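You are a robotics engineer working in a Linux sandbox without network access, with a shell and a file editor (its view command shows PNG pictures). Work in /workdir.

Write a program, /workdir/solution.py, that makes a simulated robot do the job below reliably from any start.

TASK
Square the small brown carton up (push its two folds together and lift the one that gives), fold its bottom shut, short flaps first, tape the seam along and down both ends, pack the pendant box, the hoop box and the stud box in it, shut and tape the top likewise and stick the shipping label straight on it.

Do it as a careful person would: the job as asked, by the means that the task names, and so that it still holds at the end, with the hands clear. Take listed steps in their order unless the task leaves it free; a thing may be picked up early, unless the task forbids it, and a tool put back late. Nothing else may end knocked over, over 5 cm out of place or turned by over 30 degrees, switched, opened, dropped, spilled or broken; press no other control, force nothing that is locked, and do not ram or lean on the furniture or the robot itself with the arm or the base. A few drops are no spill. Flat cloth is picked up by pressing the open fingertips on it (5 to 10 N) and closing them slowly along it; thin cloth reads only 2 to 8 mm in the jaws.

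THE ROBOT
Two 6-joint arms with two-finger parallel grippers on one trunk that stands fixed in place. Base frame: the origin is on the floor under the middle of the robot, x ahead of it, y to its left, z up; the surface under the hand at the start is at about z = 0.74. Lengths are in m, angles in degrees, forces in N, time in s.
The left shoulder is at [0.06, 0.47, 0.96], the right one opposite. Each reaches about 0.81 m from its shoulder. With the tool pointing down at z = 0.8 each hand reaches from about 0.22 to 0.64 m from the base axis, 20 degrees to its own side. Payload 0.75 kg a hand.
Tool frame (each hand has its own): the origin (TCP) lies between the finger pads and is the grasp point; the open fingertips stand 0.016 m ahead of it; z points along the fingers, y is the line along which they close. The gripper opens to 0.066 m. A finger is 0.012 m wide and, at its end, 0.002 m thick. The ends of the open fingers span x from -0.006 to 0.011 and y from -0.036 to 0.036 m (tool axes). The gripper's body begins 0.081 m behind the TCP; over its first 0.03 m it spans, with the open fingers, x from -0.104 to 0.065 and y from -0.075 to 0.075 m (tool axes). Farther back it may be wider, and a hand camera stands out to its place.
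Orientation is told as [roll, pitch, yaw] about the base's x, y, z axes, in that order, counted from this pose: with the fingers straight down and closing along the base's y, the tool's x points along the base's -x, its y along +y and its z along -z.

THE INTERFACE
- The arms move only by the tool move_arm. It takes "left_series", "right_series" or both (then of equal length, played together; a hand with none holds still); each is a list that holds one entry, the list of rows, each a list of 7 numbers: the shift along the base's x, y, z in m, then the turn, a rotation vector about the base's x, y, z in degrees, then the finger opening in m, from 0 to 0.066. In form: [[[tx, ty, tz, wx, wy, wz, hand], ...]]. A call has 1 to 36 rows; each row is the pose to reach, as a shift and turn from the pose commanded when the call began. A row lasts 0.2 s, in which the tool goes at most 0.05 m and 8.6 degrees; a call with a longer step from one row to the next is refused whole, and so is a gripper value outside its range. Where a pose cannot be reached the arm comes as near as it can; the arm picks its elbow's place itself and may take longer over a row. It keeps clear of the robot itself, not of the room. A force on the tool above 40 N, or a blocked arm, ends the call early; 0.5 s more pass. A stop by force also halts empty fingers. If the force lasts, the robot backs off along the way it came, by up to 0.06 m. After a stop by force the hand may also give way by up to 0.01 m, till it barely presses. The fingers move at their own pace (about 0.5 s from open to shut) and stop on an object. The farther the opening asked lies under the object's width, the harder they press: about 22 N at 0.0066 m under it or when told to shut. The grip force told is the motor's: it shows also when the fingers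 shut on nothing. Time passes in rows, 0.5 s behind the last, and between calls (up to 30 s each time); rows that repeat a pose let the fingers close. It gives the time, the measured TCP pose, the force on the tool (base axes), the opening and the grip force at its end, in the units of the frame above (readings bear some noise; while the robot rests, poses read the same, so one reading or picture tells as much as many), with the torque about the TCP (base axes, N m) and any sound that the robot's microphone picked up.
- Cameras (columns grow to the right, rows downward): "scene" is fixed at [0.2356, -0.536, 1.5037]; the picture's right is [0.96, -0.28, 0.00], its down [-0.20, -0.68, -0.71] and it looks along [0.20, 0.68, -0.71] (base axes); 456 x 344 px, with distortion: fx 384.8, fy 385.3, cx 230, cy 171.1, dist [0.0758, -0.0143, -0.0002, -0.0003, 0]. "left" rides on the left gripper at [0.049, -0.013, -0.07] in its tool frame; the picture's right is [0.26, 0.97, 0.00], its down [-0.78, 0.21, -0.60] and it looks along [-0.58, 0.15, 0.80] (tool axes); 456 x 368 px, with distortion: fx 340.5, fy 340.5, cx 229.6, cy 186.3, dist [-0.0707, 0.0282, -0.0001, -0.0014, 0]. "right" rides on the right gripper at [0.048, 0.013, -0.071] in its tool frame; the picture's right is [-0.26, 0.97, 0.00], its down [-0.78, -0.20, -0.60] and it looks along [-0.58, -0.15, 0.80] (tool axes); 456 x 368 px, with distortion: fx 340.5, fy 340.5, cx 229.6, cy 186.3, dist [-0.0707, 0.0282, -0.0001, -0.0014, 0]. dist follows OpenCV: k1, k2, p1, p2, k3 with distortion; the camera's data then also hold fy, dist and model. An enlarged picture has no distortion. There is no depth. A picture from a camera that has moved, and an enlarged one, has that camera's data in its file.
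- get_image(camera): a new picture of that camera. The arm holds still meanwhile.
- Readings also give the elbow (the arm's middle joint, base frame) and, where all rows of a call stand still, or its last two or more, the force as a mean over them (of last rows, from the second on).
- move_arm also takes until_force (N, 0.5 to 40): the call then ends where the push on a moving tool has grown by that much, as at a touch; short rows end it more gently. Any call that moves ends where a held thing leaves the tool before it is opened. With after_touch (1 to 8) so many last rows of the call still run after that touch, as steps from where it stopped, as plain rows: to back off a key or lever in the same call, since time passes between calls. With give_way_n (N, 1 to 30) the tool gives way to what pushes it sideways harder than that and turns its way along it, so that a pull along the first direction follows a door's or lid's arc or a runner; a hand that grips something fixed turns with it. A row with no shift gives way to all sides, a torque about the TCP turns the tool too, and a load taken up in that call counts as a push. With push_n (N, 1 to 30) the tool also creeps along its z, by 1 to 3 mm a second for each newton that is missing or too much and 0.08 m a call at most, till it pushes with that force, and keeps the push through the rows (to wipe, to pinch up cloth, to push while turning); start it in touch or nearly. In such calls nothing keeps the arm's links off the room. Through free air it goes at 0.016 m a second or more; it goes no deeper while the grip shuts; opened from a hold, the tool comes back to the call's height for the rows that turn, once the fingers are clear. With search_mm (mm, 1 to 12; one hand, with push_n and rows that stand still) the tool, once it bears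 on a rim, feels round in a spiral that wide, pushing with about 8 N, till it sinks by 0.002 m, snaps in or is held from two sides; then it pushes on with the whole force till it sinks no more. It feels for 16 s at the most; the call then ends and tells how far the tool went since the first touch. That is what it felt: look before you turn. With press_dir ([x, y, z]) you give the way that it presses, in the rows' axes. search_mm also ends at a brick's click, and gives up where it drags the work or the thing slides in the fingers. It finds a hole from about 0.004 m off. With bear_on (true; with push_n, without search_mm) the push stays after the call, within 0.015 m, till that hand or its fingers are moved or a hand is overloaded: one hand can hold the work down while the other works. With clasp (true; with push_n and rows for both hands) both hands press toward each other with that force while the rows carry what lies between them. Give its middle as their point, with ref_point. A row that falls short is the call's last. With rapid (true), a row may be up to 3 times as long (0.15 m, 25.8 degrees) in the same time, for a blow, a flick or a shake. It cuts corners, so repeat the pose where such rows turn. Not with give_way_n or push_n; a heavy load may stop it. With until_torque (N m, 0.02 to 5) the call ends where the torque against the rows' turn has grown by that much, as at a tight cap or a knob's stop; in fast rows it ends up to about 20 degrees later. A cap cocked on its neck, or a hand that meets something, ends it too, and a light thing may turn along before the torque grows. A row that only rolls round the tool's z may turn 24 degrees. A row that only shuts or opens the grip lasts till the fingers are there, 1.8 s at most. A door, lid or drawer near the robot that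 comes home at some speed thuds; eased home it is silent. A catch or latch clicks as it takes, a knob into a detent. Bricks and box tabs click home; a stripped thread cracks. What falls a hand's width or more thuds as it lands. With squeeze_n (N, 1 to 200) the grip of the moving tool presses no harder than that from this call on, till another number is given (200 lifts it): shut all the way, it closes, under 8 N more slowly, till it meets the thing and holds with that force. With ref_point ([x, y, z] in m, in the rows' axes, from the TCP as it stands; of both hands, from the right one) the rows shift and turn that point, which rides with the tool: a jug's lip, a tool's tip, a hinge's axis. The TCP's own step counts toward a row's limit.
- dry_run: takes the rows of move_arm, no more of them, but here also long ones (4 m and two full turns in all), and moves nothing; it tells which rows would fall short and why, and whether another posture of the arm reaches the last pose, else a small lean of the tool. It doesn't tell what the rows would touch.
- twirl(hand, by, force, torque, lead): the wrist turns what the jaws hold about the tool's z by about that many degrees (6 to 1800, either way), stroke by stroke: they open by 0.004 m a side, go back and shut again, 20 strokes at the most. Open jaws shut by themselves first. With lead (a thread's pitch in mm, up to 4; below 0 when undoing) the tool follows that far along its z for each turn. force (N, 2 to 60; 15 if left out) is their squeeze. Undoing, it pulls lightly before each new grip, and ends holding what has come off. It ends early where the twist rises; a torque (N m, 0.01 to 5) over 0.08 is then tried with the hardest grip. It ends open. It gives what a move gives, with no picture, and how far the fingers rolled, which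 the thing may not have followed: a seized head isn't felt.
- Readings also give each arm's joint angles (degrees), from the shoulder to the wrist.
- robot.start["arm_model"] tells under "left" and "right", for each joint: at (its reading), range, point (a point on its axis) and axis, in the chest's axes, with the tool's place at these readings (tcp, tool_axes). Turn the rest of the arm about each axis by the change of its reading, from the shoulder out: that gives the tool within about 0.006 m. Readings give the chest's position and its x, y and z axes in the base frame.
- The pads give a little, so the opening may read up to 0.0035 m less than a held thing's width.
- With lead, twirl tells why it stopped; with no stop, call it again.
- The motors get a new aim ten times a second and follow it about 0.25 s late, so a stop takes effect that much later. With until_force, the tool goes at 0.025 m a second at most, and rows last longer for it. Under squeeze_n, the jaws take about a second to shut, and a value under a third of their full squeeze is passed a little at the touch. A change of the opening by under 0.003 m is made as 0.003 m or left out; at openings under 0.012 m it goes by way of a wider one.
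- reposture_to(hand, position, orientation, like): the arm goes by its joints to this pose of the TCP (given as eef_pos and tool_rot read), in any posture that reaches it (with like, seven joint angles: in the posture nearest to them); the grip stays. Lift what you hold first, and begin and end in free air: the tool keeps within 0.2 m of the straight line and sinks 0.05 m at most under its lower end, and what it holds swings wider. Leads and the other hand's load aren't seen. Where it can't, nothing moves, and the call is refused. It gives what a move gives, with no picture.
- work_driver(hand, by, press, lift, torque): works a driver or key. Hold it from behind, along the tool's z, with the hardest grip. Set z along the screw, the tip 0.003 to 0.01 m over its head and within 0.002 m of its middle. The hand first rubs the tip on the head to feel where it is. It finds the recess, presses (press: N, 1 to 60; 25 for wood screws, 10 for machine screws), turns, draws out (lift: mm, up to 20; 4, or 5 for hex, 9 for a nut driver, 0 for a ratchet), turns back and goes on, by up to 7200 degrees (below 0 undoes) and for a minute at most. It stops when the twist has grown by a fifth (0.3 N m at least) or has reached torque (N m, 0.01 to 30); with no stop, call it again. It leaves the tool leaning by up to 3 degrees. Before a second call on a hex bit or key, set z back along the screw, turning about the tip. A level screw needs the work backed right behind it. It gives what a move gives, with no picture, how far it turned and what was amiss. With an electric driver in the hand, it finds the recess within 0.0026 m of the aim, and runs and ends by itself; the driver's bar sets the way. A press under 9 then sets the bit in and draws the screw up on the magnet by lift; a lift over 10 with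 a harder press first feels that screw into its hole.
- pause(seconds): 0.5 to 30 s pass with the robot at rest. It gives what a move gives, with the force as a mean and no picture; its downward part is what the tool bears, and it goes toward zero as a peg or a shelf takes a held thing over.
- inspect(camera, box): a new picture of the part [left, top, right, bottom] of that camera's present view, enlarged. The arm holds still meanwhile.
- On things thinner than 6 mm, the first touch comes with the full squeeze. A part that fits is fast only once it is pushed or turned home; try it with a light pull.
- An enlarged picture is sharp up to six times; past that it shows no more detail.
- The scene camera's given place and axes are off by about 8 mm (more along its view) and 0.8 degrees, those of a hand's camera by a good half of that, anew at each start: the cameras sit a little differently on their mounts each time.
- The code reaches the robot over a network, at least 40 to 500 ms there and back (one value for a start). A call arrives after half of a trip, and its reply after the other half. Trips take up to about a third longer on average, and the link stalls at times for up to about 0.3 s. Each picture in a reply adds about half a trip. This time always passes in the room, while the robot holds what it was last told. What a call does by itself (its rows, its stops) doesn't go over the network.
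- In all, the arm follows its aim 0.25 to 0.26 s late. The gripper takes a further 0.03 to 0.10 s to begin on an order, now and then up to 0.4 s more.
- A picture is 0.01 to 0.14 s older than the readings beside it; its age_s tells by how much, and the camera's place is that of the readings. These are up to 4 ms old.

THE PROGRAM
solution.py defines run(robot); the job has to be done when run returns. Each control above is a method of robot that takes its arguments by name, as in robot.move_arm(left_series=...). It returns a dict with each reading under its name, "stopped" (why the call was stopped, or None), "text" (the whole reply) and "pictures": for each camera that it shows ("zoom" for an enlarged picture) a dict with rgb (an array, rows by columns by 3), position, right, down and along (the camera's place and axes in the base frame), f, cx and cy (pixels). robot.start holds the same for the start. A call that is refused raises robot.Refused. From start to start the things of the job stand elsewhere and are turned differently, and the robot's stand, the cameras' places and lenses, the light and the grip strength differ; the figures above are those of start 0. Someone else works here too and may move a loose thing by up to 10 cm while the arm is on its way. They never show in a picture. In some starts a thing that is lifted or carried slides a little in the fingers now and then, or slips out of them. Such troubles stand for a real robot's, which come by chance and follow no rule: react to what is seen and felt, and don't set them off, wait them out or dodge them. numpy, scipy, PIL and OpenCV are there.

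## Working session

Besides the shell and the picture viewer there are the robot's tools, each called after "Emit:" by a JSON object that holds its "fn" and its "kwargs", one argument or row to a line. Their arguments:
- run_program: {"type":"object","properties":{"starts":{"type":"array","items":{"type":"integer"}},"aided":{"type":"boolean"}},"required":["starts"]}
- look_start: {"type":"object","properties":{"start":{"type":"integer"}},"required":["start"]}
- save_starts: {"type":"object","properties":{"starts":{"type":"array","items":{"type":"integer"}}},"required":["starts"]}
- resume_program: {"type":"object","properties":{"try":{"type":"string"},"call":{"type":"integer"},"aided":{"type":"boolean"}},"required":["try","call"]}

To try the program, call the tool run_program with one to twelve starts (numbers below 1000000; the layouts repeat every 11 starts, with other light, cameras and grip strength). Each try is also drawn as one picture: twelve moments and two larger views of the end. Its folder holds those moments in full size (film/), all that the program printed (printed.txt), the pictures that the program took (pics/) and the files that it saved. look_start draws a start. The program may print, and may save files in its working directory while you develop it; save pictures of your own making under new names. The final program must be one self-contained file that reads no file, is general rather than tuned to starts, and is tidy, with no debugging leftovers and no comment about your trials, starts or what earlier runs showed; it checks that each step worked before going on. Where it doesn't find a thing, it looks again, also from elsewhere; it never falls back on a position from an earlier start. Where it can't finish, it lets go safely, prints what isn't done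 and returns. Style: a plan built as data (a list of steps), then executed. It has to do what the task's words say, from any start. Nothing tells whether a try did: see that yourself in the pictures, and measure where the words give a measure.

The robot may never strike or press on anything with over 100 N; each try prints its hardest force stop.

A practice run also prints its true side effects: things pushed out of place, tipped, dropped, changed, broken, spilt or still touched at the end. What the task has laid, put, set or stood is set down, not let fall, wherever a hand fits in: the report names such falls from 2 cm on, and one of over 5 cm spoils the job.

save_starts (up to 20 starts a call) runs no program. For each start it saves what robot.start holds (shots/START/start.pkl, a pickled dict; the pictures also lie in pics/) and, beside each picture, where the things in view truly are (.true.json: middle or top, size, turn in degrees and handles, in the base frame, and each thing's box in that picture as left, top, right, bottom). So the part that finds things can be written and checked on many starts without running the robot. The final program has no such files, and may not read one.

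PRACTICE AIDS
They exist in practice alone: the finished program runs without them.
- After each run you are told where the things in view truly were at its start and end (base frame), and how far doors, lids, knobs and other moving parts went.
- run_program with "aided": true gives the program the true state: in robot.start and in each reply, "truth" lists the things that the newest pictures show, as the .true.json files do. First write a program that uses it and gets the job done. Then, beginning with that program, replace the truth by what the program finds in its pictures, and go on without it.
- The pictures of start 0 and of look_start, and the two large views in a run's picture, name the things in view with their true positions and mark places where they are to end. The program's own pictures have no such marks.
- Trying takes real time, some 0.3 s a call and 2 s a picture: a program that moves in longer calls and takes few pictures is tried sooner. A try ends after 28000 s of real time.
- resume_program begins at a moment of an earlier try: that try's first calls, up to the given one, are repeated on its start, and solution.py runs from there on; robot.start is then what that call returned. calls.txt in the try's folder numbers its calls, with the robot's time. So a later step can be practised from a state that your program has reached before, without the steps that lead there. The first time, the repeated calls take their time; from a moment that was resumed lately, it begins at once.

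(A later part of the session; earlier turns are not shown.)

```bash
cd /workdir; ls -la . src dev; wc -l src/* dev/*.py; cat src/a_motion.py
```

```text
.:
total 48
drwxr-xr-x  8 agent agent 4096 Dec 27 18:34 .
drwxr-xr-x 22 root  root  4096 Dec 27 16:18 ..
drwxr-xr-x  3 agent agent 4096 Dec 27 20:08 dev
drwxr-xr-x  2 agent agent 4096 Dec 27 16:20 pics
drwxr-xr-x 73 agent agent 4096 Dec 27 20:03 runs
drwxr-xr-x 13 agent agent 4096 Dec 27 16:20 shots
-rw-r--r--  1 agent agent  126 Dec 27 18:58 solution.py
drwxr-xr-x  2 agent agent 4096 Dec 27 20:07 src
drwxr-xr-x  3 agent agent 4096 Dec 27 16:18 start0

dev:
total 168
drwxr-xr-x 3 agent agent 4096 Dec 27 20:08 .
drwxr-xr-x 8 agent agent 4096 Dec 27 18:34 ..
drwxr-xr-x 2 agent agent 4096 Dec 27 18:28 __pycache__
-rw-r--r-- 1 agent agent 4139 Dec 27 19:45 aid.py
-rw-r--r-- 1 agent agent 1419 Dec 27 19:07 b_old.py
-rw-r--r-- 1 agent agent 4265 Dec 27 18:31 ba.py
-rw-r--r-- 1 agent agent  465 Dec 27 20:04 cal.py
-rw-r--r-- 1 agent agent 6191 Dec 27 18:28 core.py
-rw-r--r-- 1 agent agent 1730 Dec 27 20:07 data.py
-rw-r--r-- 1 agent agent 2250 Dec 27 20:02 design.py
-rw-r--r-- 1 agent agent 2829 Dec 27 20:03 fake.py
-rw-r--r-- 1 agent agent 1620 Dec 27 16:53 fitarm.py
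-rw-r--r-- 1 agent agent  819 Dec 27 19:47 fitk.py
-rw-r--r-- 1 agent agent 2047 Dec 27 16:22 kin.py
-rwxr-xr-x 1 agent agent  100 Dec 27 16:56 last.sh
-rw-r--r-- 1 agent agent 7171 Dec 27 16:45 lib.py
-rw-r--r-- 1 agent agent  676 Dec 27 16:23 mont.py
-rw-r--r-- 1 agent agent  209 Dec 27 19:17 off.py
-rw-r--r-- 1 agent agent  850 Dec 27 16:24 rect.py
-rwxr-xr-x 1 agent agent  200 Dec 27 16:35 show.sh
-rw-r--r-- 1 agent agent 9344 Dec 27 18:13 st.py
-rw-r--r-- 1 agent agent 3648 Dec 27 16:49 stages.py
-rw-r--r-- 1 agent agent 1245 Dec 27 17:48 t1.py
-rw-r--r-- 1 agent agent  904 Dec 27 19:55 t2.py
-rw-r--r-- 1 agent agent   40 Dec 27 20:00 t3.py
-rw-r--r-- 1 agent agent 1104 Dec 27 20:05 t4.py
-rw-r--r-- 1 agent agent 1300 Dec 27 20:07 t5.py
-rw-r--r-- 1 agent agent  992 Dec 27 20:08 t6.py
-rw-r--r-- 1 agent agent 3175 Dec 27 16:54 util.py
-rw-r--r-- 1 agent agent 1317 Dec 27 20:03 x.py
-rw-r--r-- 1 agent agent 3169 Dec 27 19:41 x0.py
-rw-r--r-- 1 agent agent 2079 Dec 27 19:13 x049.py
-rw-r--r-- 1 agent agent 1247 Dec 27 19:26 x055.py
-rw-r--r-- 1 agent agent 1571 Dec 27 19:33 x057.py
-rw-r--r-- 1 agent agent 1962 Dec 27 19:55 x065.py
-rw-r--r-- 1 agent agent 1143 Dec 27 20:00 x068.py

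src:
total 48
drwxr-xr-x 2 agent agent  4096 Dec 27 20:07 .
drwxr-xr-x 8 agent agent  4096 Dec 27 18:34 ..
-rw-r--r-- 1 agent agent 15370 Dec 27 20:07 a_motion.py
-rw-r--r-- 1 agent agent 10300 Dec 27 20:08 b_sight.py
-rw-r--r-- 1 agent agent  8039 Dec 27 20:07 c_fit.py
-rw-r--r-- 1 agent agent  2871 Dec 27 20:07 d_things.py
   383 src/a_motion.py
   196 src/b_sight.py
   157 src/c_fit.py
    56 src/d_things.py
    68 dev/aid.py
    20 dev/b_old.py
    61 dev/ba.py
     5 dev/cal.py
   110 dev/core.py
    27 dev/data.py
    42 dev/design.py
    46 dev/fake.py
    19 dev/fitarm.py
    14 dev/fitk.py
    44 dev/kin.py
   132 dev/lib.py
    14 dev/mont.py
     4 dev/off.py
    16 dev/rect.py
   153 dev/st.py
    63 dev/stages.py
    27 dev/t1.py
    18 dev/t2.py
     1 dev/t3.py
    16 dev/t4.py
    16 dev/t5.py
    15 dev/t6.py
    58 dev/util.py
    18 dev/x.py
    52 dev/x0.py
    32 dev/x049.py
    16 dev/x055.py
    22 dev/x057.py
    19 dev/x065.py
    17 dev/x068.py
  1957 total
import functools
import itertools
import re

import cv2
import numpy as np
from scipy.optimize import least_squares
from scipy.sparse import coo_matrix
from scipy.sparse.csgraph import connected_components
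from scipy.spatial.transform import Rotation

# ---------------------------------------------------------------- geometry

TABLE = 0.74
X, Y, UP = np.eye(3)
DOWN = np.diag([-1.0, 1.0, -1.0])   # the tool's axes with the fingers straight down
OPEN = 0.066                        # widest opening of the fingers
TIP = 0.016                         # the fingertips stand this far ahead of the TCP


class Failed(Exception):
    """A step did not work out."""


def turn(vector):
    return Rotation.from_rotvec(np.radians(vector)).as_matrix()


def turn_of(matrix):
    return np.degrees(Rotation.from_matrix(matrix).as_rotvec())


def spin(angle):
    c, s = cos(angle), sin(angle)
    return np.array([[c, -s, 0], [s, c, 0], [0, 0, 1]])


def pitch(angle):
    c, s = cos(angle), sin(angle)
    return np.array([[c, 0, s], [0, 1, 0], [-s, 0, c]])


def cos(angle):
    return np.cos(np.radians(angle))


def sin(angle):
    return np.sin(np.radians(angle))


def atan(y, x):
    return np.degrees(np.arctan2(y, x))


def wrap(angle, period=360):
    return (angle + period / 2) % period - period / 2


def norm(vector):
    return np.linalg.norm(vector, axis=-1)


def unit(vector):
    return np.asarray(vector, float) / norm(vector)[..., None]


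def heading(vector):
    return atan(vector[1], vector[0])


def toward(angle):
    return np.array([cos(angle), sin(angle), 0])


def at_height(point, z):
    return np.array([point[0], point[1], z])


def arc(angle, along, radius):
    """The point at that angle above a level direction."""
    return radius * (cos(angle) * along + sin(angle) * UP)


def frame(z, x):
    z = unit(z)
    x = unit(x - z * (x @ z))
    return np.column_stack([x, np.cross(z, x), z])


def tilt(course, lean, roll=0):
    """The tool leaning from straight down to point along a course; roll 0 has the camera below."""
    return spin(course) @ pitch(-lean) @ DOWN @ spin(roll)


def by_tip(tip, axes, opening=None):
    """The pose that puts the fingertips at a place."""
    return tip - TIP * axes[:, 2], axes, opening


# ---------------------------------------------------------------- arms

JOINTS = [0, 1, 3, 4, 5, 6]                         # the readings that belong to real joints
UPPER_ARM, FOREARM, WRIST = (0.0596, 0.3), 0.3, 0.1997
LAG = np.array([.25, .68, .55, .22, .18, .35])      # degrees that friction holds each joint back
GRIPPER = np.array([(0, -.036, .016), (0, .036, .016), (0, 0, .016), (-.104, 0, -.085), (-.104, 0, -.125),
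                    (.065, 0, -.065), (.065, 0, -.1), (-.02, -.075, -.085), (-.02, .075, -.085),
                    (.02, -.075, -.085), (.02, .075, -.085), (.04, 0, -.2), (-.04, 0, -.2),
                    (0, .04, -.2), (0, -.04, -.2)])


class Hand:
    """One arm. p, R, w and q are what is wanted of it, pos and rot where it truly is."""

    def __init__(self, bot, side):
        self.bot, self.side = bot, side
        self.sign = 1 if side == 'left' else -1
        model = bot.last['arm_model'][side]
        self.shoulder = np.add(model['point'][1], bot.last['chest position'])
        self.limits = np.array(model['range'])[JOINTS] + [2, -2]
        self.offset = np.zeros(6)       # true joint angles less their readings
        self.sag = np.zeros(6)          # readings less the command, at rest
        self.way = np.zeros(6)          # the sense in which each joint last turned
        self.load = np.zeros((0, 3))    # outline of what the hand holds, in the tool's axes
        self.w = float(np.clip(self.width, 0, OPEN))
        self.halt()

    def reading(self, name):
        return np.array(self.bot.last[f'{self.side}_{name}'])

    @property
    def width(self):
        return self.reading('gripper_width')

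    @property
    def force(self):
        return self.reading('ft_force')

    @property
    def q_read(self):
        return self.reading('joint angles')[JOINTS]

    @property
    def pose_read(self):
        return self.reading('eef_pos'), Rotation.from_euler('xyz', self.reading('tool_rot'), True).as_matrix() @ DOWN

    @property
    def pos(self):
        return self.pose_read[0] + self.fk(self.q_read + self.offset)[0] - self.fk(self.q_read)[0]

    @property
    def rot(self):
        return self.fk(self.q_read + self.offset)[1]

    @property
    def lag(self):
        return self.pos - self.p

    def chain(self, q):
        base = spin(-self.sign * q[0])
        elbow = self.shoulder + base @ pitch(q[1]) @ [UPPER_ARM[0], 0, UPPER_ARM[1]]
        fore = base @ pitch(q[1] + q[2])
        return elbow, elbow + FOREARM * fore[:, 2], fore @ spin(-self.sign * q[3]) @ pitch(q[4]) @ spin(-self.sign * q[5])

    def fk(self, q):
        _, wrist, axes = self.chain(q)
        return wrist + WRIST * axes[:, 2], axes

    def postures(self, p, axes):
        """The joint angles that reach a pose."""
        d = p - WRIST * axes[:, 2] - self.shoulder
        upper, kink = np.hypot(*UPPER_ARM), atan(*UPPER_ARM)
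        c = (d @ d - upper ** 2 - FOREARM ** 2) / (2 * upper * FOREARM)
        if not -0.88 < c < 0.995:
            return []
        bend = np.degrees(np.arccos(c))
        lift = atan(np.hypot(d[0], d[1]), d[2]) - atan(FOREARM * sin(bend), upper + FOREARM * c) - kink
        m = (spin(heading(d)) @ pitch(lift + bend + kink)).T @ axes
        a, b, g = atan(m[1, 2], m[0, 2]), atan(np.hypot(m[0, 2], m[1, 2]), m[2, 2]), atan(m[2, 1], -m[2, 0])
        both = [np.array([-self.sign * heading(d), lift, bend + kink,
                          wrap(k - self.sign * a), s * b, wrap(k - self.sign * g)]) for k, s in ((0, 1), (180, -1))]
        return [q for q in both if np.all((q > self.limits[:, 0]) & (q < self.limits[:, 1]))]

    def follow(self, q, poses):
        """The joint angles along a path, as far as the arm gets without a change of posture."""
        path = []
        for pose in poses:
            near = [s for s in self.postures(pose[0], pose[1]) if abs(s - q).max() < 50]
            if not near:
                break
            q = near[0]
            path.append(q)
        return path

    def outline(self, q):
        elbow, wrist, axes = self.chain(q)
        tool = wrist + (np.vstack([GRIPPER, self.load]) + [0, 0, WRIST]) @ axes.T
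        return np.vstack([tool, np.linspace(elbow, wrist, 5)[:-1] - 0.03 * UP])

    def halt(self):
        """Takes the place where the arm stands for its command."""
        self.command, self.way = self.pose_read, np.zeros(6)
        self.p, self.R, self.q = self.pos, self.rot, self.q_read + self.offset

    def aim(self, q, way):
        return q - self.offset + LAG * way - self.sag

    def trim(self):
        """At rest in free air, what is left between the wanted and the reached angles is sag."""
        if abs(self.q[4]) > 8:
            self.sag = np.clip(self.sag + self.q_read + self.offset - self.q, -4, 4)


def densify(start, poses, step, swing):
    """Fills in rows between poses for one or both hands; None keeps the value before."""
    now, rows = list(start), []
    for k in range(max(map(len, poses))):
        goals = [[a if b is None else b for a, b in itertools.zip_longest(c, track[min(k, len(track) - 1)])]
                 for c, track in zip(now, poses)]
        turns = [turn_of(g[1] @ c[1].T) for c, g in zip(now, goals)]
        n = max(max(norm(g[0] - c[0]) / step, norm(t) / swing) for c, g, t in zip(now, goals, turns))
        n = max(1, int(np.ceil(n - 1e-6)))
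        for f in np.arange(1, n + 1) / n:
            rows.append([(c[0] + (g[0] - c[0]) * f, turn(t * f) @ c[1], c[2] + (g[2] - c[2]) * f)
                         for c, g, t in zip(now, goals, turns)])
        now = goals
    return list(zip(*rows))


class Block:
    """An upright box that the arms keep clear of."""

    def __init__(self, centre, size, top, yaw=0):
        self.centre, self.half, self.top, self.axes = at_height(centre, 0), np.array(size) / 2, top, spin(yaw)

    def distance(self, points):
        beside = abs((points - self.centre) @ self.axes)[:, :2] - self.half
        return np.c_[beside, points[:, 2] - self.top].max(1).min()


class Bot:
    """Moves the two arms in true coordinates."""

    def __init__(self, robot):
        self.robot, self.last = robot, robot.start
        self.left, self.right = self.hands = Hand(self, 'left'), Hand(self, 'right')
        self.blocks = {'table': Block((1, 0), (1.7, 3), TABLE), 'stand': Block((0, 0), (0.356, 1.3), 0.833)}

    def call(self, name, **arguments):
        reply = getattr(self.robot, name)(**arguments)
        if 'left_eef_pos' in reply:
            self.last = reply
        return reply

    def play(self, tracks, step=0.035, swing=6.5, free=False, **options):
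        """Takes one or both hands through poses (place, axes, opening). Tells whether they got through."""
        hands = list(tracks)
        dense = densify([(h.p, h.R, h.w) for h in hands], [tracks[h] for h in hands], step, swing)
        rows = {h: self.rows(h, poses) for h, poses in zip(hands, dense)}
        for first in range(0, len(dense[0]), 36):
            part = {h: rows[h][first:first + 36] for h in hands}
            series = {f'{h.side}_series': [[[*map(float, p - h.command[0]), *map(float, turn_of(R @ h.command[1].T)),
                                             float(np.clip(pose[2], 0, OPEN))] for (p, R), pose, *_ in part[h]]]
                      for h in hands}
            reply = self.call('move_arm', **series, **options)
            for h in hands:
                h.command, (h.p, h.R, h.w), h.q, h.way = part[h][-1]
            if reply['stopped'] or any('out of reach' in key for key in reply):
                row = re.search(r'row (\d+)', reply['stopped'] or '')
                for h in hands:
                    h.w = part[h][min(int(row[1]), len(part[h])) - 1 if row else -1][1][2]
                    h.halt()
                return False
        if free:
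            for h in hands:
                h.trim()
        return True

    @staticmethod
    def rows(hand, poses):
        path = hand.follow(hand.q, poses)
        if len(path) < len(poses):
            raise Failed(f'the {hand.side} hand cannot reach {np.round(poses[len(path)][0], 3)}')
        rows, last, way, (p, axes) = [], hand.q, hand.way, hand.command
        for pose, q in zip(poses, path):
            way, last = np.clip(way + (q - last) / 0.06, -1, 1), q
            goal = hand.fk(hand.aim(q, way))
            shift, swing = goal[0] - p, turn_of(goal[1] @ axes.T)
            p = p + shift * min(1, 0.049 / (norm(shift) + 1e-9))
            axes = turn(swing * min(1, 8.4 / (norm(swing) + 1e-9))) @ axes
            rows.append(((p, axes), pose, q, way))
        return rows

    def go(self, hand, *poses, **options):
        return self.play({hand: poses}, **options)

    def fly(self, hand, *poses, **options):
        return self.play({hand: poses}, free=True, **options)

    def shift(self, hand, vector, **options):
        return self.go(hand, (hand.p + vector,), **options)

    def grip(self, hand, opening, **options):
        return self.go(hand, (None, None, opening), **options)

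    def clearance(self, hand, q, ignore=()):
        points = hand.outline(q)
        return min(block.distance(points) for name, block in self.blocks.items() if name not in ignore)

    def apart(self, hand, q):
        """The distance from the other arm."""
        other = self.hands[hand is self.left]
        return norm(hand.outline(q)[:, None] - other.outline(other.q)).min()

    def posture_for(self, hand, poses, ignore=(), margin=0.008):
        """Joint angles at the first pose from which the arm can go through all poses, or None."""
        dense = densify([(poses[0][0], poses[0][1], 0)], [poses], 0.03, 8)[0]
        best = None, -np.inf
        for q in hand.postures(*poses[0][:2]):
            path = np.array(hand.follow(q, dense))
            if len(path) == len(dense) and min(self.clearance(hand, s, ignore) for s in path) > margin:
                room = min((path - hand.limits[:, 0]).min(0)[3:].min(), (hand.limits[:, 1] - path).min(0)[3:].min())
                score = min(room, 20) + min(abs(path[:, 4]).min(), 15) - abs(q - hand.q).sum() / 40
                if room > 5 and score > best[1]:
                    best = q, score
        return best[0]

    def travel(self, hand, poses, ignore=(), margin=0.008):
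        """Brings the hand through free air to the first of the poses, in a posture that suits them all."""
        goal = self.posture_for(hand, poses, ignore, margin)
        if goal is None:
            raise Failed(f'the {hand.side} hand has no posture for {np.round(poses[0][0], 3)}')
        if len(poses[0]) > 2 and poses[0][2] is not None and abs(poses[0][2] - hand.w) > 0.002:
            self.grip(hand, poses[0][2])
        self.move_joints(hand, goal)

    def move_joints(self, hand, goal):
        """Goes by the joints, over a raised or drawn-back arch where the direct way is not free."""
        along = np.linspace(0, 1, 25)[:, None]
        arch = np.minimum(1, 4 * np.minimum(along, 1 - along))

        def room(q):
            return min(self.clearance(hand, q), self.apart(hand, q) - 0.06)

        wanted = np.minimum(np.linspace(room(hand.q), room(goal), 25) - 0.005, 0.03)
        best = None, -np.inf
        for rise, aside in sorted(itertools.product((0, 10, 20, 35, 50), (0, 15, 35, -15)), key=lambda a: a[0] + abs(a[1])):
            path = hand.q + (goal - hand.q) * along - arch * [aside, rise, 0, 0, 0, 0]
            score = min(room(q) - w for q, w in zip(path, wanted))
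            if score > best[1]:
                best = (path if rise or aside else path[[0, -1]]), score
            if score >= 0:
                break
        corners = best[0][[0, 6, 18, 24]] if len(best[0]) > 2 else best[0]
        for a, b in zip(corners, corners[1:]):
            for q in np.linspace(a, b, int(abs(b - a).max() / 70) + 2)[1:]:
                self.hop(hand, q)
        hand.trim()

    def hop(self, hand, q):
        way = np.clip(hand.way + (q - hand.q) / 0.06, -1, 1)
        aim = np.clip(hand.aim(q, way), *hand.limits.T)
        p, axes = hand.fk(aim)
        try:
            self.call('reposture_to', hand=hand.side, position=p.tolist(), like=np.insert(aim, 2, 0).tolist(),
                      orientation=Rotation.from_matrix(axes @ DOWN).as_euler('xyz', True).tolist())
        except self.robot.Refused as refusal:
            if abs(q - hand.q).max() < 12:
                raise Failed(f'the {hand.side} arm cannot move on: {refusal}')
            self.hop(hand, (hand.q + q) / 2)
            return self.hop(hand, q)
        hand.command, hand.q, hand.way = (p, axes), q, way
        hand.p, hand.R = hand.fk(q)

    def touch(self, hand, direction, distance):
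        """Steps along a direction till something stands in the way."""
        push = -hand.force @ direction
        for _ in range(int(distance / 0.003)):
            before = hand.pos
            self.shift(hand, 0.003 * direction)
            push, earlier = -hand.force @ direction, push
            if (hand.pos - before) @ direction < 0.0006 and push > earlier + 3:
                return True
        return False
```

```bash
cd /workdir; cat src/b_sight.py src/c_fit.py
```

```text
# ---------------------------------------------------------------- cameras

# Standard errors: the scene camera's place and turn, then for each arm its joints and its camera's place and turn.
ERRORS = np.r_[[0.006] * 3, [0.6] * 3, np.tile([.5, .5, .5, 2.5, 2.5, 2.5, .003, .003, .003, .4, .4, .4], 2)]
LID = TABLE + 0.034                             # the boxes' printed lids give the level
LENS = np.array([0.0485, -0.013, -0.0705])      # the left camera in its tool's axes; the right one mirrors it
LENS_AXES = frame([-0.58, 0.15, 0.8], np.array([0.26, 0.97, 0]))


class View:
    """A picture freed of distortion, and the place from which it was taken."""

    def __init__(self, picture, hand=None):
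        self.hand, self.q = hand, hand and hand.q_read
        self.focal = np.array([picture['f'], picture.get('fy', picture['f'])])
        self.middle = np.array([picture['cx'], picture['cy']])
        self.told = np.array(picture['position']), frame(picture['along'], np.array(picture['right']))
        self.rgb = np.ascontiguousarray(picture['rgb'])
        self.size = self.rgb.shape[1::-1]
        if 'dist' in picture:
            matrix = np.r_[np.c_[np.diag(self.focal), self.middle], [UP]]
            maps = cv2.initUndistortRectifyMap(matrix, np.array(picture['dist']), None, matrix, self.size, cv2.CV_32F)
            self.rgb = cv2.remap(self.rgb, *maps, cv2.INTER_CUBIC, borderMode=cv2.BORDER_REPLICATE)

    def place(self, errors):
        """Sets the true place and axes, given the errors of the cameras and joints."""
        eye, axes = self.told
        if self.hand is None:
            self.eye, self.axes = eye + errors[:3], turn(errors[3:6]) @ axes
        else:
            own = errors[6:18] if self.hand.sign > 0 else errors[18:]
            (p, told), (true_p, true) = self.hand.fk(self.q), self.hand.fk(self.q + own[:6])
            self.eye = true_p + true @ (told.T @ (eye - p) + own[6:9])
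            self.axes = true @ turn(own[9:]) @ told.T @ axes
        return self

    def project(self, points):
        local = (points - self.eye) @ self.axes
        return local[..., :2] / np.maximum(local[..., 2:], 0.01) * self.focal + self.middle

    def shows(self, pixels, border=3):
        return np.all((pixels > border) & (pixels < np.subtract(self.size, border + 1)), -1)

    def local_rays(self, pixels):
        flat = (np.asarray(pixels, float) - self.middle) / self.focal
        return unit(np.concatenate([flat, np.ones_like(flat[..., :1])], -1))

    def on_level(self, pixels, z):
        """Where the rays through pixels meet a level plane."""
        rays = self.local_rays(pixels) @ self.axes.T
        return self.eye + rays * ((z - self.eye[2]) / np.minimum(rays[..., 2:], -0.02))

    def pixel_size(self, points):
        return norm(points - self.eye) / self.focal[0]

    def tones(self):
        """Lightness, redness and yellowness, as logarithms so that the light's strength drops out."""
        r, g, b = np.log(cv2.GaussianBlur(self.rgb.astype(np.float32), (0, 0), 0.9) + 10).transpose(2, 0, 1)
        return np.dstack([(r + g + b) / 3, r - g, g - b])

    def slopes(self):
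        """The change of the tones along columns and rows, in units of a plain edge."""
        slopes = np.stack([cv2.Sobel(self.tones * np.float32([1, 2, 1.3]), cv2.CV_32F, 1 - k, k) / 8 for k in (0, 1)], 2)
        return slopes / max(0.018, 2.5 * np.median(np.sqrt((slopes ** 2).sum((2, 3)))))

    def hues(self):
        """The tones less those of the wood and card, which frees them of the camera's colour cast."""
        tones = self.tones[::3, ::3].reshape(-1, 3)
        wooden = (abs(tones[:, 1] - 0.25) < 0.2) & (abs(tones[:, 2] - 0.38) < 0.26) & (tones[:, 0] > 3.9)
        return self.tones - (np.median(tones[wooden], 0) if wooden.sum() > 200 else (4.7, 0.25, 0.38))

    def arms(self):
        """Where the picture is dark or grey over some width, as the robot is."""
        light, warm = self.hues[..., 0], self.hues[..., 1:].sum(2)
        dull = (light < -0.85) & (warm < -0.15) | (light < -0.15) & (warm < -0.4)
        return cv2.dilate(cv2.morphologyEx(dull.astype(np.uint8), cv2.MORPH_OPEN, np.ones((7, 7))), np.ones((7, 7))) > 0

    def at(self, image, pixels):
        column, row = np.clip(np.rint(pixels), 0, np.subtract(self.size, 1)).astype(int).T
        return image[row.T, column.T]


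def features(view):
    """Rays to distinct spots of a picture, and their descriptions."""
    grey = cv2.cvtColor(view.rgb, cv2.COLOR_RGB2GRAY)
    bright = cv2.erode(cv2.blur(grey, (9, 9)), np.ones((7, 7))) > 0.45 * np.percentile(grey, 70)
    spots, looks = cv2.SIFT_create(900, contrastThreshold=0.015, enable_precise_upscale=True).detectAndCompute(
        grey, bright.astype(np.uint8))
    if looks is None:
        return np.zeros((0, 3)), np.zeros((0, 128))
    return view.local_rays([spot.pt for spot in spots]), np.sqrt(looks / looks.sum(1, keepdims=True))


def matches(a, b, seen_a, seen_b):
    """The pairs of spots that two views share."""
    if min(len(seen_a[0]), len(seen_b[0])) < 10:
        return np.zeros((0, 2), int)
    likeness = seen_a[1] @ seen_b[1].T
    second, first = np.sqrt(2.001 - 2 * np.partition(likeness, -2, 1)[:, -2:].T)
    j = likeness.argmax(1)
    i = np.flatnonzero((first < 0.82 * second) & (likeness.argmax(0)[j] == np.arange(len(j))))
    rays_a, rays_b = seen_a[0][i], seen_b[0][j[i]]
    across = np.cross(rays_a @ a.axes.T, rays_b @ b.axes.T)
    near = abs(across @ (b.eye - a.eye)) < 0.06 * norm(across)
    if near.sum() >= 10:
        flat = [rays[near, :2] / rays[near, 2:] for rays in (rays_a, rays_b)]
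        agree = cv2.findEssentialMat(*flat, np.eye(3), cv2.RANSAC, 0.99, 0.002, 300)[1]
        if agree is not None and agree.sum() >= 9:
            return np.c_[i, j[i]][near][agree.ravel() > 0]
    return np.zeros((0, 2), int)


def sightings(views):
    """For all spots seen three times or more: the view, the spot's number and the ray."""
    seen = [features(view) for view in views]
    first = np.cumsum([0] + [len(rays) for rays, _ in seen])
    links = np.vstack([matches(views[i], views[j], seen[i], seen[j]) + first[[i, j]]
                       for i, j in itertools.combinations(range(len(views)), 2) if views[i].hand or views[j].hand])
    spot = connected_components(coo_matrix((np.ones(len(links)), links.T), shape=(first[-1],) * 2), False)[1]
    view = np.repeat(np.arange(len(views)), np.diff(first))
    _, pair, count = np.unique(spot * 1000 + view, return_inverse=True, return_counts=True)
    keep = count[pair] == 1
    keep &= np.bincount(spot, keep)[spot] >= 3
    return view[keep], np.unique(spot[keep], return_inverse=True)[1], np.vstack([rays for rays, _ in seen])[keep]


def adjust(views, errors):
    """Finds the errors with which the rays of all views meet. Also gives the spots and the well matched sightings."""
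    view, spot, ray = sightings(views)
    gather = coo_matrix((np.ones(len(spot)), (spot, np.arange(len(spot))))).tocsr()

    def misses(guess, weight):
        for v in views:
            v.place(guess)
        eye, axes = np.array([v.eye for v in views])[view], np.array([v.axes for v in views])[view]
        along = np.einsum('nij,nj->ni', axes, ray)
        across = (np.eye(3) - along[:, :, None] * along[:, None]) * weight[:, None, None]
        points = np.linalg.solve((gather @ across.reshape(-1, 9)).reshape(-1, 3, 3) + 1e-9 * np.eye(3),
                                 (gather @ np.einsum('nij,nj->ni', across, eye))[..., None])[..., 0]
        local = np.einsum('nji,nj->ni', axes, points[spot] - eye)
        return 340 * (local[:, :2] / np.maximum(local[:, 2:], 0.03) - ray[:, :2] / ray[:, 2:]), points

    def residuals(guess):
        miss, points = misses(guess, weight)
        return np.r_[(miss * np.sqrt(weight)[:, None]).ravel() / scale, (points[lids, 2] - LID) / 0.002]

    weight, lids = np.ones(len(spot)), []
    for round_ in range(18):
        miss, points = misses(errors, weight)
        scale = max(0.7, 1.2 * np.median(norm(miss)))
        weight = (1 + (norm(miss) / scale) ** 2) ** (-1 if round_ < 5 else -2) + 1e-6
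        near = (abs(points[:, 2] - LID) < 0.01) & (gather @ (norm(miss) < 1.5) >= 4)
        if round_ >= 10 and near.sum() > 20:
            lids = near & (abs(points[:, 2] - np.median(points[near, 2])) < 0.002)
        now = residuals(errors)
        slope = np.array([(residuals(errors + step / 1000) - now) * 1000 for step in np.diag(ERRORS)])
        errors = errors - ERRORS * np.linalg.solve(slope @ slope.T + np.eye(len(errors)), slope @ now + errors / ERRORS)
    miss, points = misses(errors, weight)
    good = norm(miss) < 1.5
    return errors, points[np.bincount(spot, good) >= 3], np.bincount(view[good], minlength=len(views))


class Eyes:
    """Takes pictures and knows the errors of the cameras and joints."""

    def __init__(self, bot):
        self.bot, self.errors = bot, np.zeros(len(ERRORS))
        self.whole = self.look()

    def look(self, hand=None):
        camera = hand.side if hand else 'scene'
        return View(self.bot.call('get_image', camera=camera)['pictures'][camera], hand).place(self.errors)

    def zoom(self, point, radius):
        """An enlarged scene picture of what lies round a point, or None if that is out of its sight."""
        middle = self.whole.project(point)
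        half = radius * self.whole.focal[0] / norm(point - self.whole.eye) * np.array([1.15, 0.87])
        if not self.whole.shows(middle, -0.3 * half[1]):
            return None
        middle = np.clip(middle, half, self.whole.size - half)
        box = [int(edge) for edge in (*np.maximum(middle - half, 0), *(middle + half))]
        return View(self.bot.call('inspect', camera='scene', box=box)['pictures']['zoom']).place(self.errors)

    def calibrate(self, views):
        self.errors, points, counts = adjust(views, self.errors)
        self.whole.place(self.errors)
        for hand, offset in zip(self.bot.hands, (self.errors[6:12], self.errors[18:24])):
            hand.q, hand.offset = hand.q + offset - hand.offset, offset
            hand.p, hand.R = hand.fk(hand.q)
        return points, counts


# ---------------------------------------------------------------- fitting shapes to pictures
# A solid is a convex prism: its lower and its upper ring of corners. A shape gives solids for a vector of values.

def prism(outline, low, high):
    return np.array([np.c_[outline, np.full(len(outline), z)] for z in (low, high)])


def slab(x, y, z):
    return prism([(x[0], y[0]), (x[1], y[0]), (x[1], y[1]), (x[0], y[1])], *z)


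def drum(centre, radius, z):
    return prism([centre + radius * toward(a)[:2] for a in range(0, 360, 15)], *z)


def placed(solids, origin, axes):
    return [origin + solid @ axes.T for solid in solids]


def corners_of(solids):
    return np.vstack([solid.reshape(-1, 3) for solid in solids])


def faces(solid):
    """The outward normals of the sides and the two ends, and their offsets."""
    low, high = solid
    cap = np.cross(low[1] - low[0], low[2] - low[1])
    normals = unit(np.vstack([np.cross(np.roll(low, -1, 0) - low, high - low), cap, cap]))
    points = np.vstack([low, low[0], high[0]])
    normals *= np.sign(((points - solid.mean((0, 1))) * normals).sum(1))[:, None]
    return normals, (points * normals).sum(1)


def hidden(solids, eye, points):
    covered = np.zeros(len(points), bool)
    for solid in solids:
        normals, offsets = faces(solid)
        rate = (points - eye) @ normals.T + 1e-12
        meet = (offsets - 0.0002 - normals @ eye) / rate
        covered |= np.where(rate < 0, meet, 0).max(1) < np.where(rate > 0, meet, 1).min(1).clip(max=1)
    return covered


class Edges:
    """Points along the edges of solids that can be seen from a place."""

    def __init__(self, solids, eye, spacing, only=None):
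        pairs, first = [], 0
        for number, solid in enumerate(solids):
            ring = np.arange(solid.shape[1])
            normals, offsets = faces(solid)
            facing = (normals @ eye > offsets)[:-2]
            upright = ring if len(ring) == 4 else ring[facing != np.roll(facing, 1)]
            rims = np.c_[ring, np.roll(ring, -1)]
            if only is None or number in only:
                pairs += list(first + np.vstack([rims, rims + len(ring), np.c_[upright, upright + len(ring)]]))
            first += 2 * len(ring)
        corners = corners_of(solids)
        counts = [int(norm(corners[a] - corners[b]) / spacing + 0.75) for a, b in pairs]
        self.ends = np.repeat(pairs, counts, 0).T
        self.share = np.concatenate([(np.arange(n) + 0.5) / max(n, 1) for n in counts])[:, None]
        self.keep(~hidden(solids, eye, self.points(corners)))

    def keep(self, chosen):
        self.ends, self.share = self.ends[:, chosen], self.share[chosen]

    def points(self, corners):
        return corners[self.ends[0]] * (1 - self.share) + corners[self.ends[1]] * self.share

    def across(self, view, corners):
        """The directions across the edges in a picture."""
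        pixels = view.project(corners)
        return unit((pixels[self.ends[1]] - pixels[self.ends[0]] + 1e-9) @ [[0, 1], [-1, 0]])


def contrast(slopes, across):
    """How much of an edge there is across a direction."""
    x, y = across[..., :1], across[..., 1:]
    return norm(slopes[..., 0, :] * x + slopes[..., 1, :] * y) - norm(slopes[..., 1, :] * x - slopes[..., 0, :] * y)


def trace(view, solids, reach, masked, only=None, spacing=0.007):
    """Seeks the picture's edges beside those of the solids. Gives the edge points, their pixels, the directions
    across, how far off (in m) the picture's edges lie, and how plain they are."""
    corners, edges = corners_of(solids), Edges(solids, view.eye, spacing, only)
    pixels = view.project(edges.points(corners))
    edges.keep(view.shows(pixels) & ~(masked & view.at(view.arms, pixels)))
    points, across = edges.points(corners), edges.across(view, corners)
    pixels, size = view.project(points), view.pixel_size(points)
    if not len(points):
        return edges, pixels, across, size, size
    steps = np.linspace(-1, 1, 21)
    offsets = np.maximum(reach / size, 1.5)[:, None] * steps
    probes = (pixels[:, None] + offsets[..., None] * across[:, None]).astype(np.float32)
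    slopes = np.stack([cv2.remap(view.slopes[:, :, k], probes, None, cv2.INTER_LINEAR) for k in (0, 1)], 2)
    strength = contrast(slopes, across[:, None]) * ~(masked & view.at(view.arms, probes))
    peak = (strength >= np.roll(strength, 1, 1)) & (strength > np.roll(strength, -1, 1)) & (abs(steps) < 1)
    plain = np.tanh(strength.clip(0)) * peak
    best = np.arange(len(points)), (plain * (1 - 0.6 * steps ** 2)).argmax(1)
    return edges, pixels, across, offsets[best] * size, plain[best]


def fit(views, shape, values, spread, masked=True, reaches=(0.008, 0.006, 0.004, 0.003, 0.002, 0.002)):
    """Draws the shape's edges onto those of the pictures. The values keep within about their spread of the first."""
    first = values = np.array(values, float)
    free = np.diag(spread)[np.flatnonzero(spread)]
    for reach in reaches:
        solids, moved = shape(values), np.array([corners_of(shape(values + step / 100)) for step in free])
        matrix, pull = np.eye(len(free)), free @ (first - values) / (free ** 2).sum(1)
        for view in views:
            edges, pixels, across, off, plain = trace(view, solids, reach, masked)
            size = view.pixel_size(edges.points(corners_of(solids)))
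            slope = np.array([((view.project(edges.points(c)) - pixels) * across).sum(1) * size * 100 for c in moved])
            weight = plain ** 2 / (1 + (2.5 * off / reach) ** 2) / 0.003 ** 2
            matrix, pull = matrix + slope * weight @ slope.T, pull + slope * weight @ off
        values = values + np.linalg.solve(matrix, pull) @ free
    return values


def agreement(views, solids, masked=True, only=None, reach=0.0015):
    """The share of the solids' visible edges that the pictures show."""
    plain = np.concatenate([trace(view, solids, reach, masked, only)[4] for view in views])
    return plain.sum() / (len(plain) + 5)


def sweep(views, shape, values, reach, turns, step, masked=True, count=3):
    """Tries a shape, whose first values are x, y and yaw, all over a patch of the table. Gives the best places."""
    line = np.arange(-reach, reach + 1e-6, step)
    shifts = np.array([(x, y, 0) for x in line for y in line], np.float32)
    scores = np.zeros((len(turns), len(shifts)))
    for view in views:
        width = 2 * int(0.6 * step / view.pixel_size(at_height(values, TABLE)) + 0.5) + 1
        maps = np.array([cv2.dilate(np.tanh(contrast(view.slopes, toward(a)[:2]).clip(0) / 1.5) * ~(masked & view.arms),
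                                    np.ones((width, width))) for a in range(0, 180, 15)])
        maps = maps - 0.8 * np.array([cv2.blur(m, (5 * width, 5 * width)) for m in maps])
        maps[:, [0, -1]] = maps[:, :, [0, -1]] = 0
        for k, angle in enumerate(turns):
            solids = shape(np.r_[values[:2], values[2] + angle, values[3:]])
            corners, edges = corners_of(solids), Edges(solids, view.eye, 2.5 * step)
            kind = np.rint(heading(edges.across(view, corners).T) / 15).astype(int) % 12
            pixels = view.project(edges.points(corners) + shifts[:, None])
            column, row = np.clip(np.rint(pixels), 0, np.subtract(view.size, 1)).astype(int).transpose(2, 0, 1)
            scores[k] += maps[kind, row, column].sum(1) / np.sqrt(len(kind))
    found = []
    for _ in range(count):
        k, j = np.unravel_index(scores.argmax(), scores.shape)
        found.append(np.r_[values[:2] + shifts[j, :2], values[2] + turns[k], values[3:]])
        scores[np.ix_(abs(wrap(np.subtract(turns, turns[k]))) < 7, norm(shifts - shifts[j]) < 2.5 * step)] = -np.inf
    return found


def best_fit(views, shape, guesses, spread, masked=True):
    """The best of the fits from several guesses, and its agreement."""
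    fits = [fit(views, shape, guess, spread, masked) for guess in guesses]
    return max(((values, agreement(views, shape(values), masked)) for values in fits), key=lambda pair: pair[1])
```

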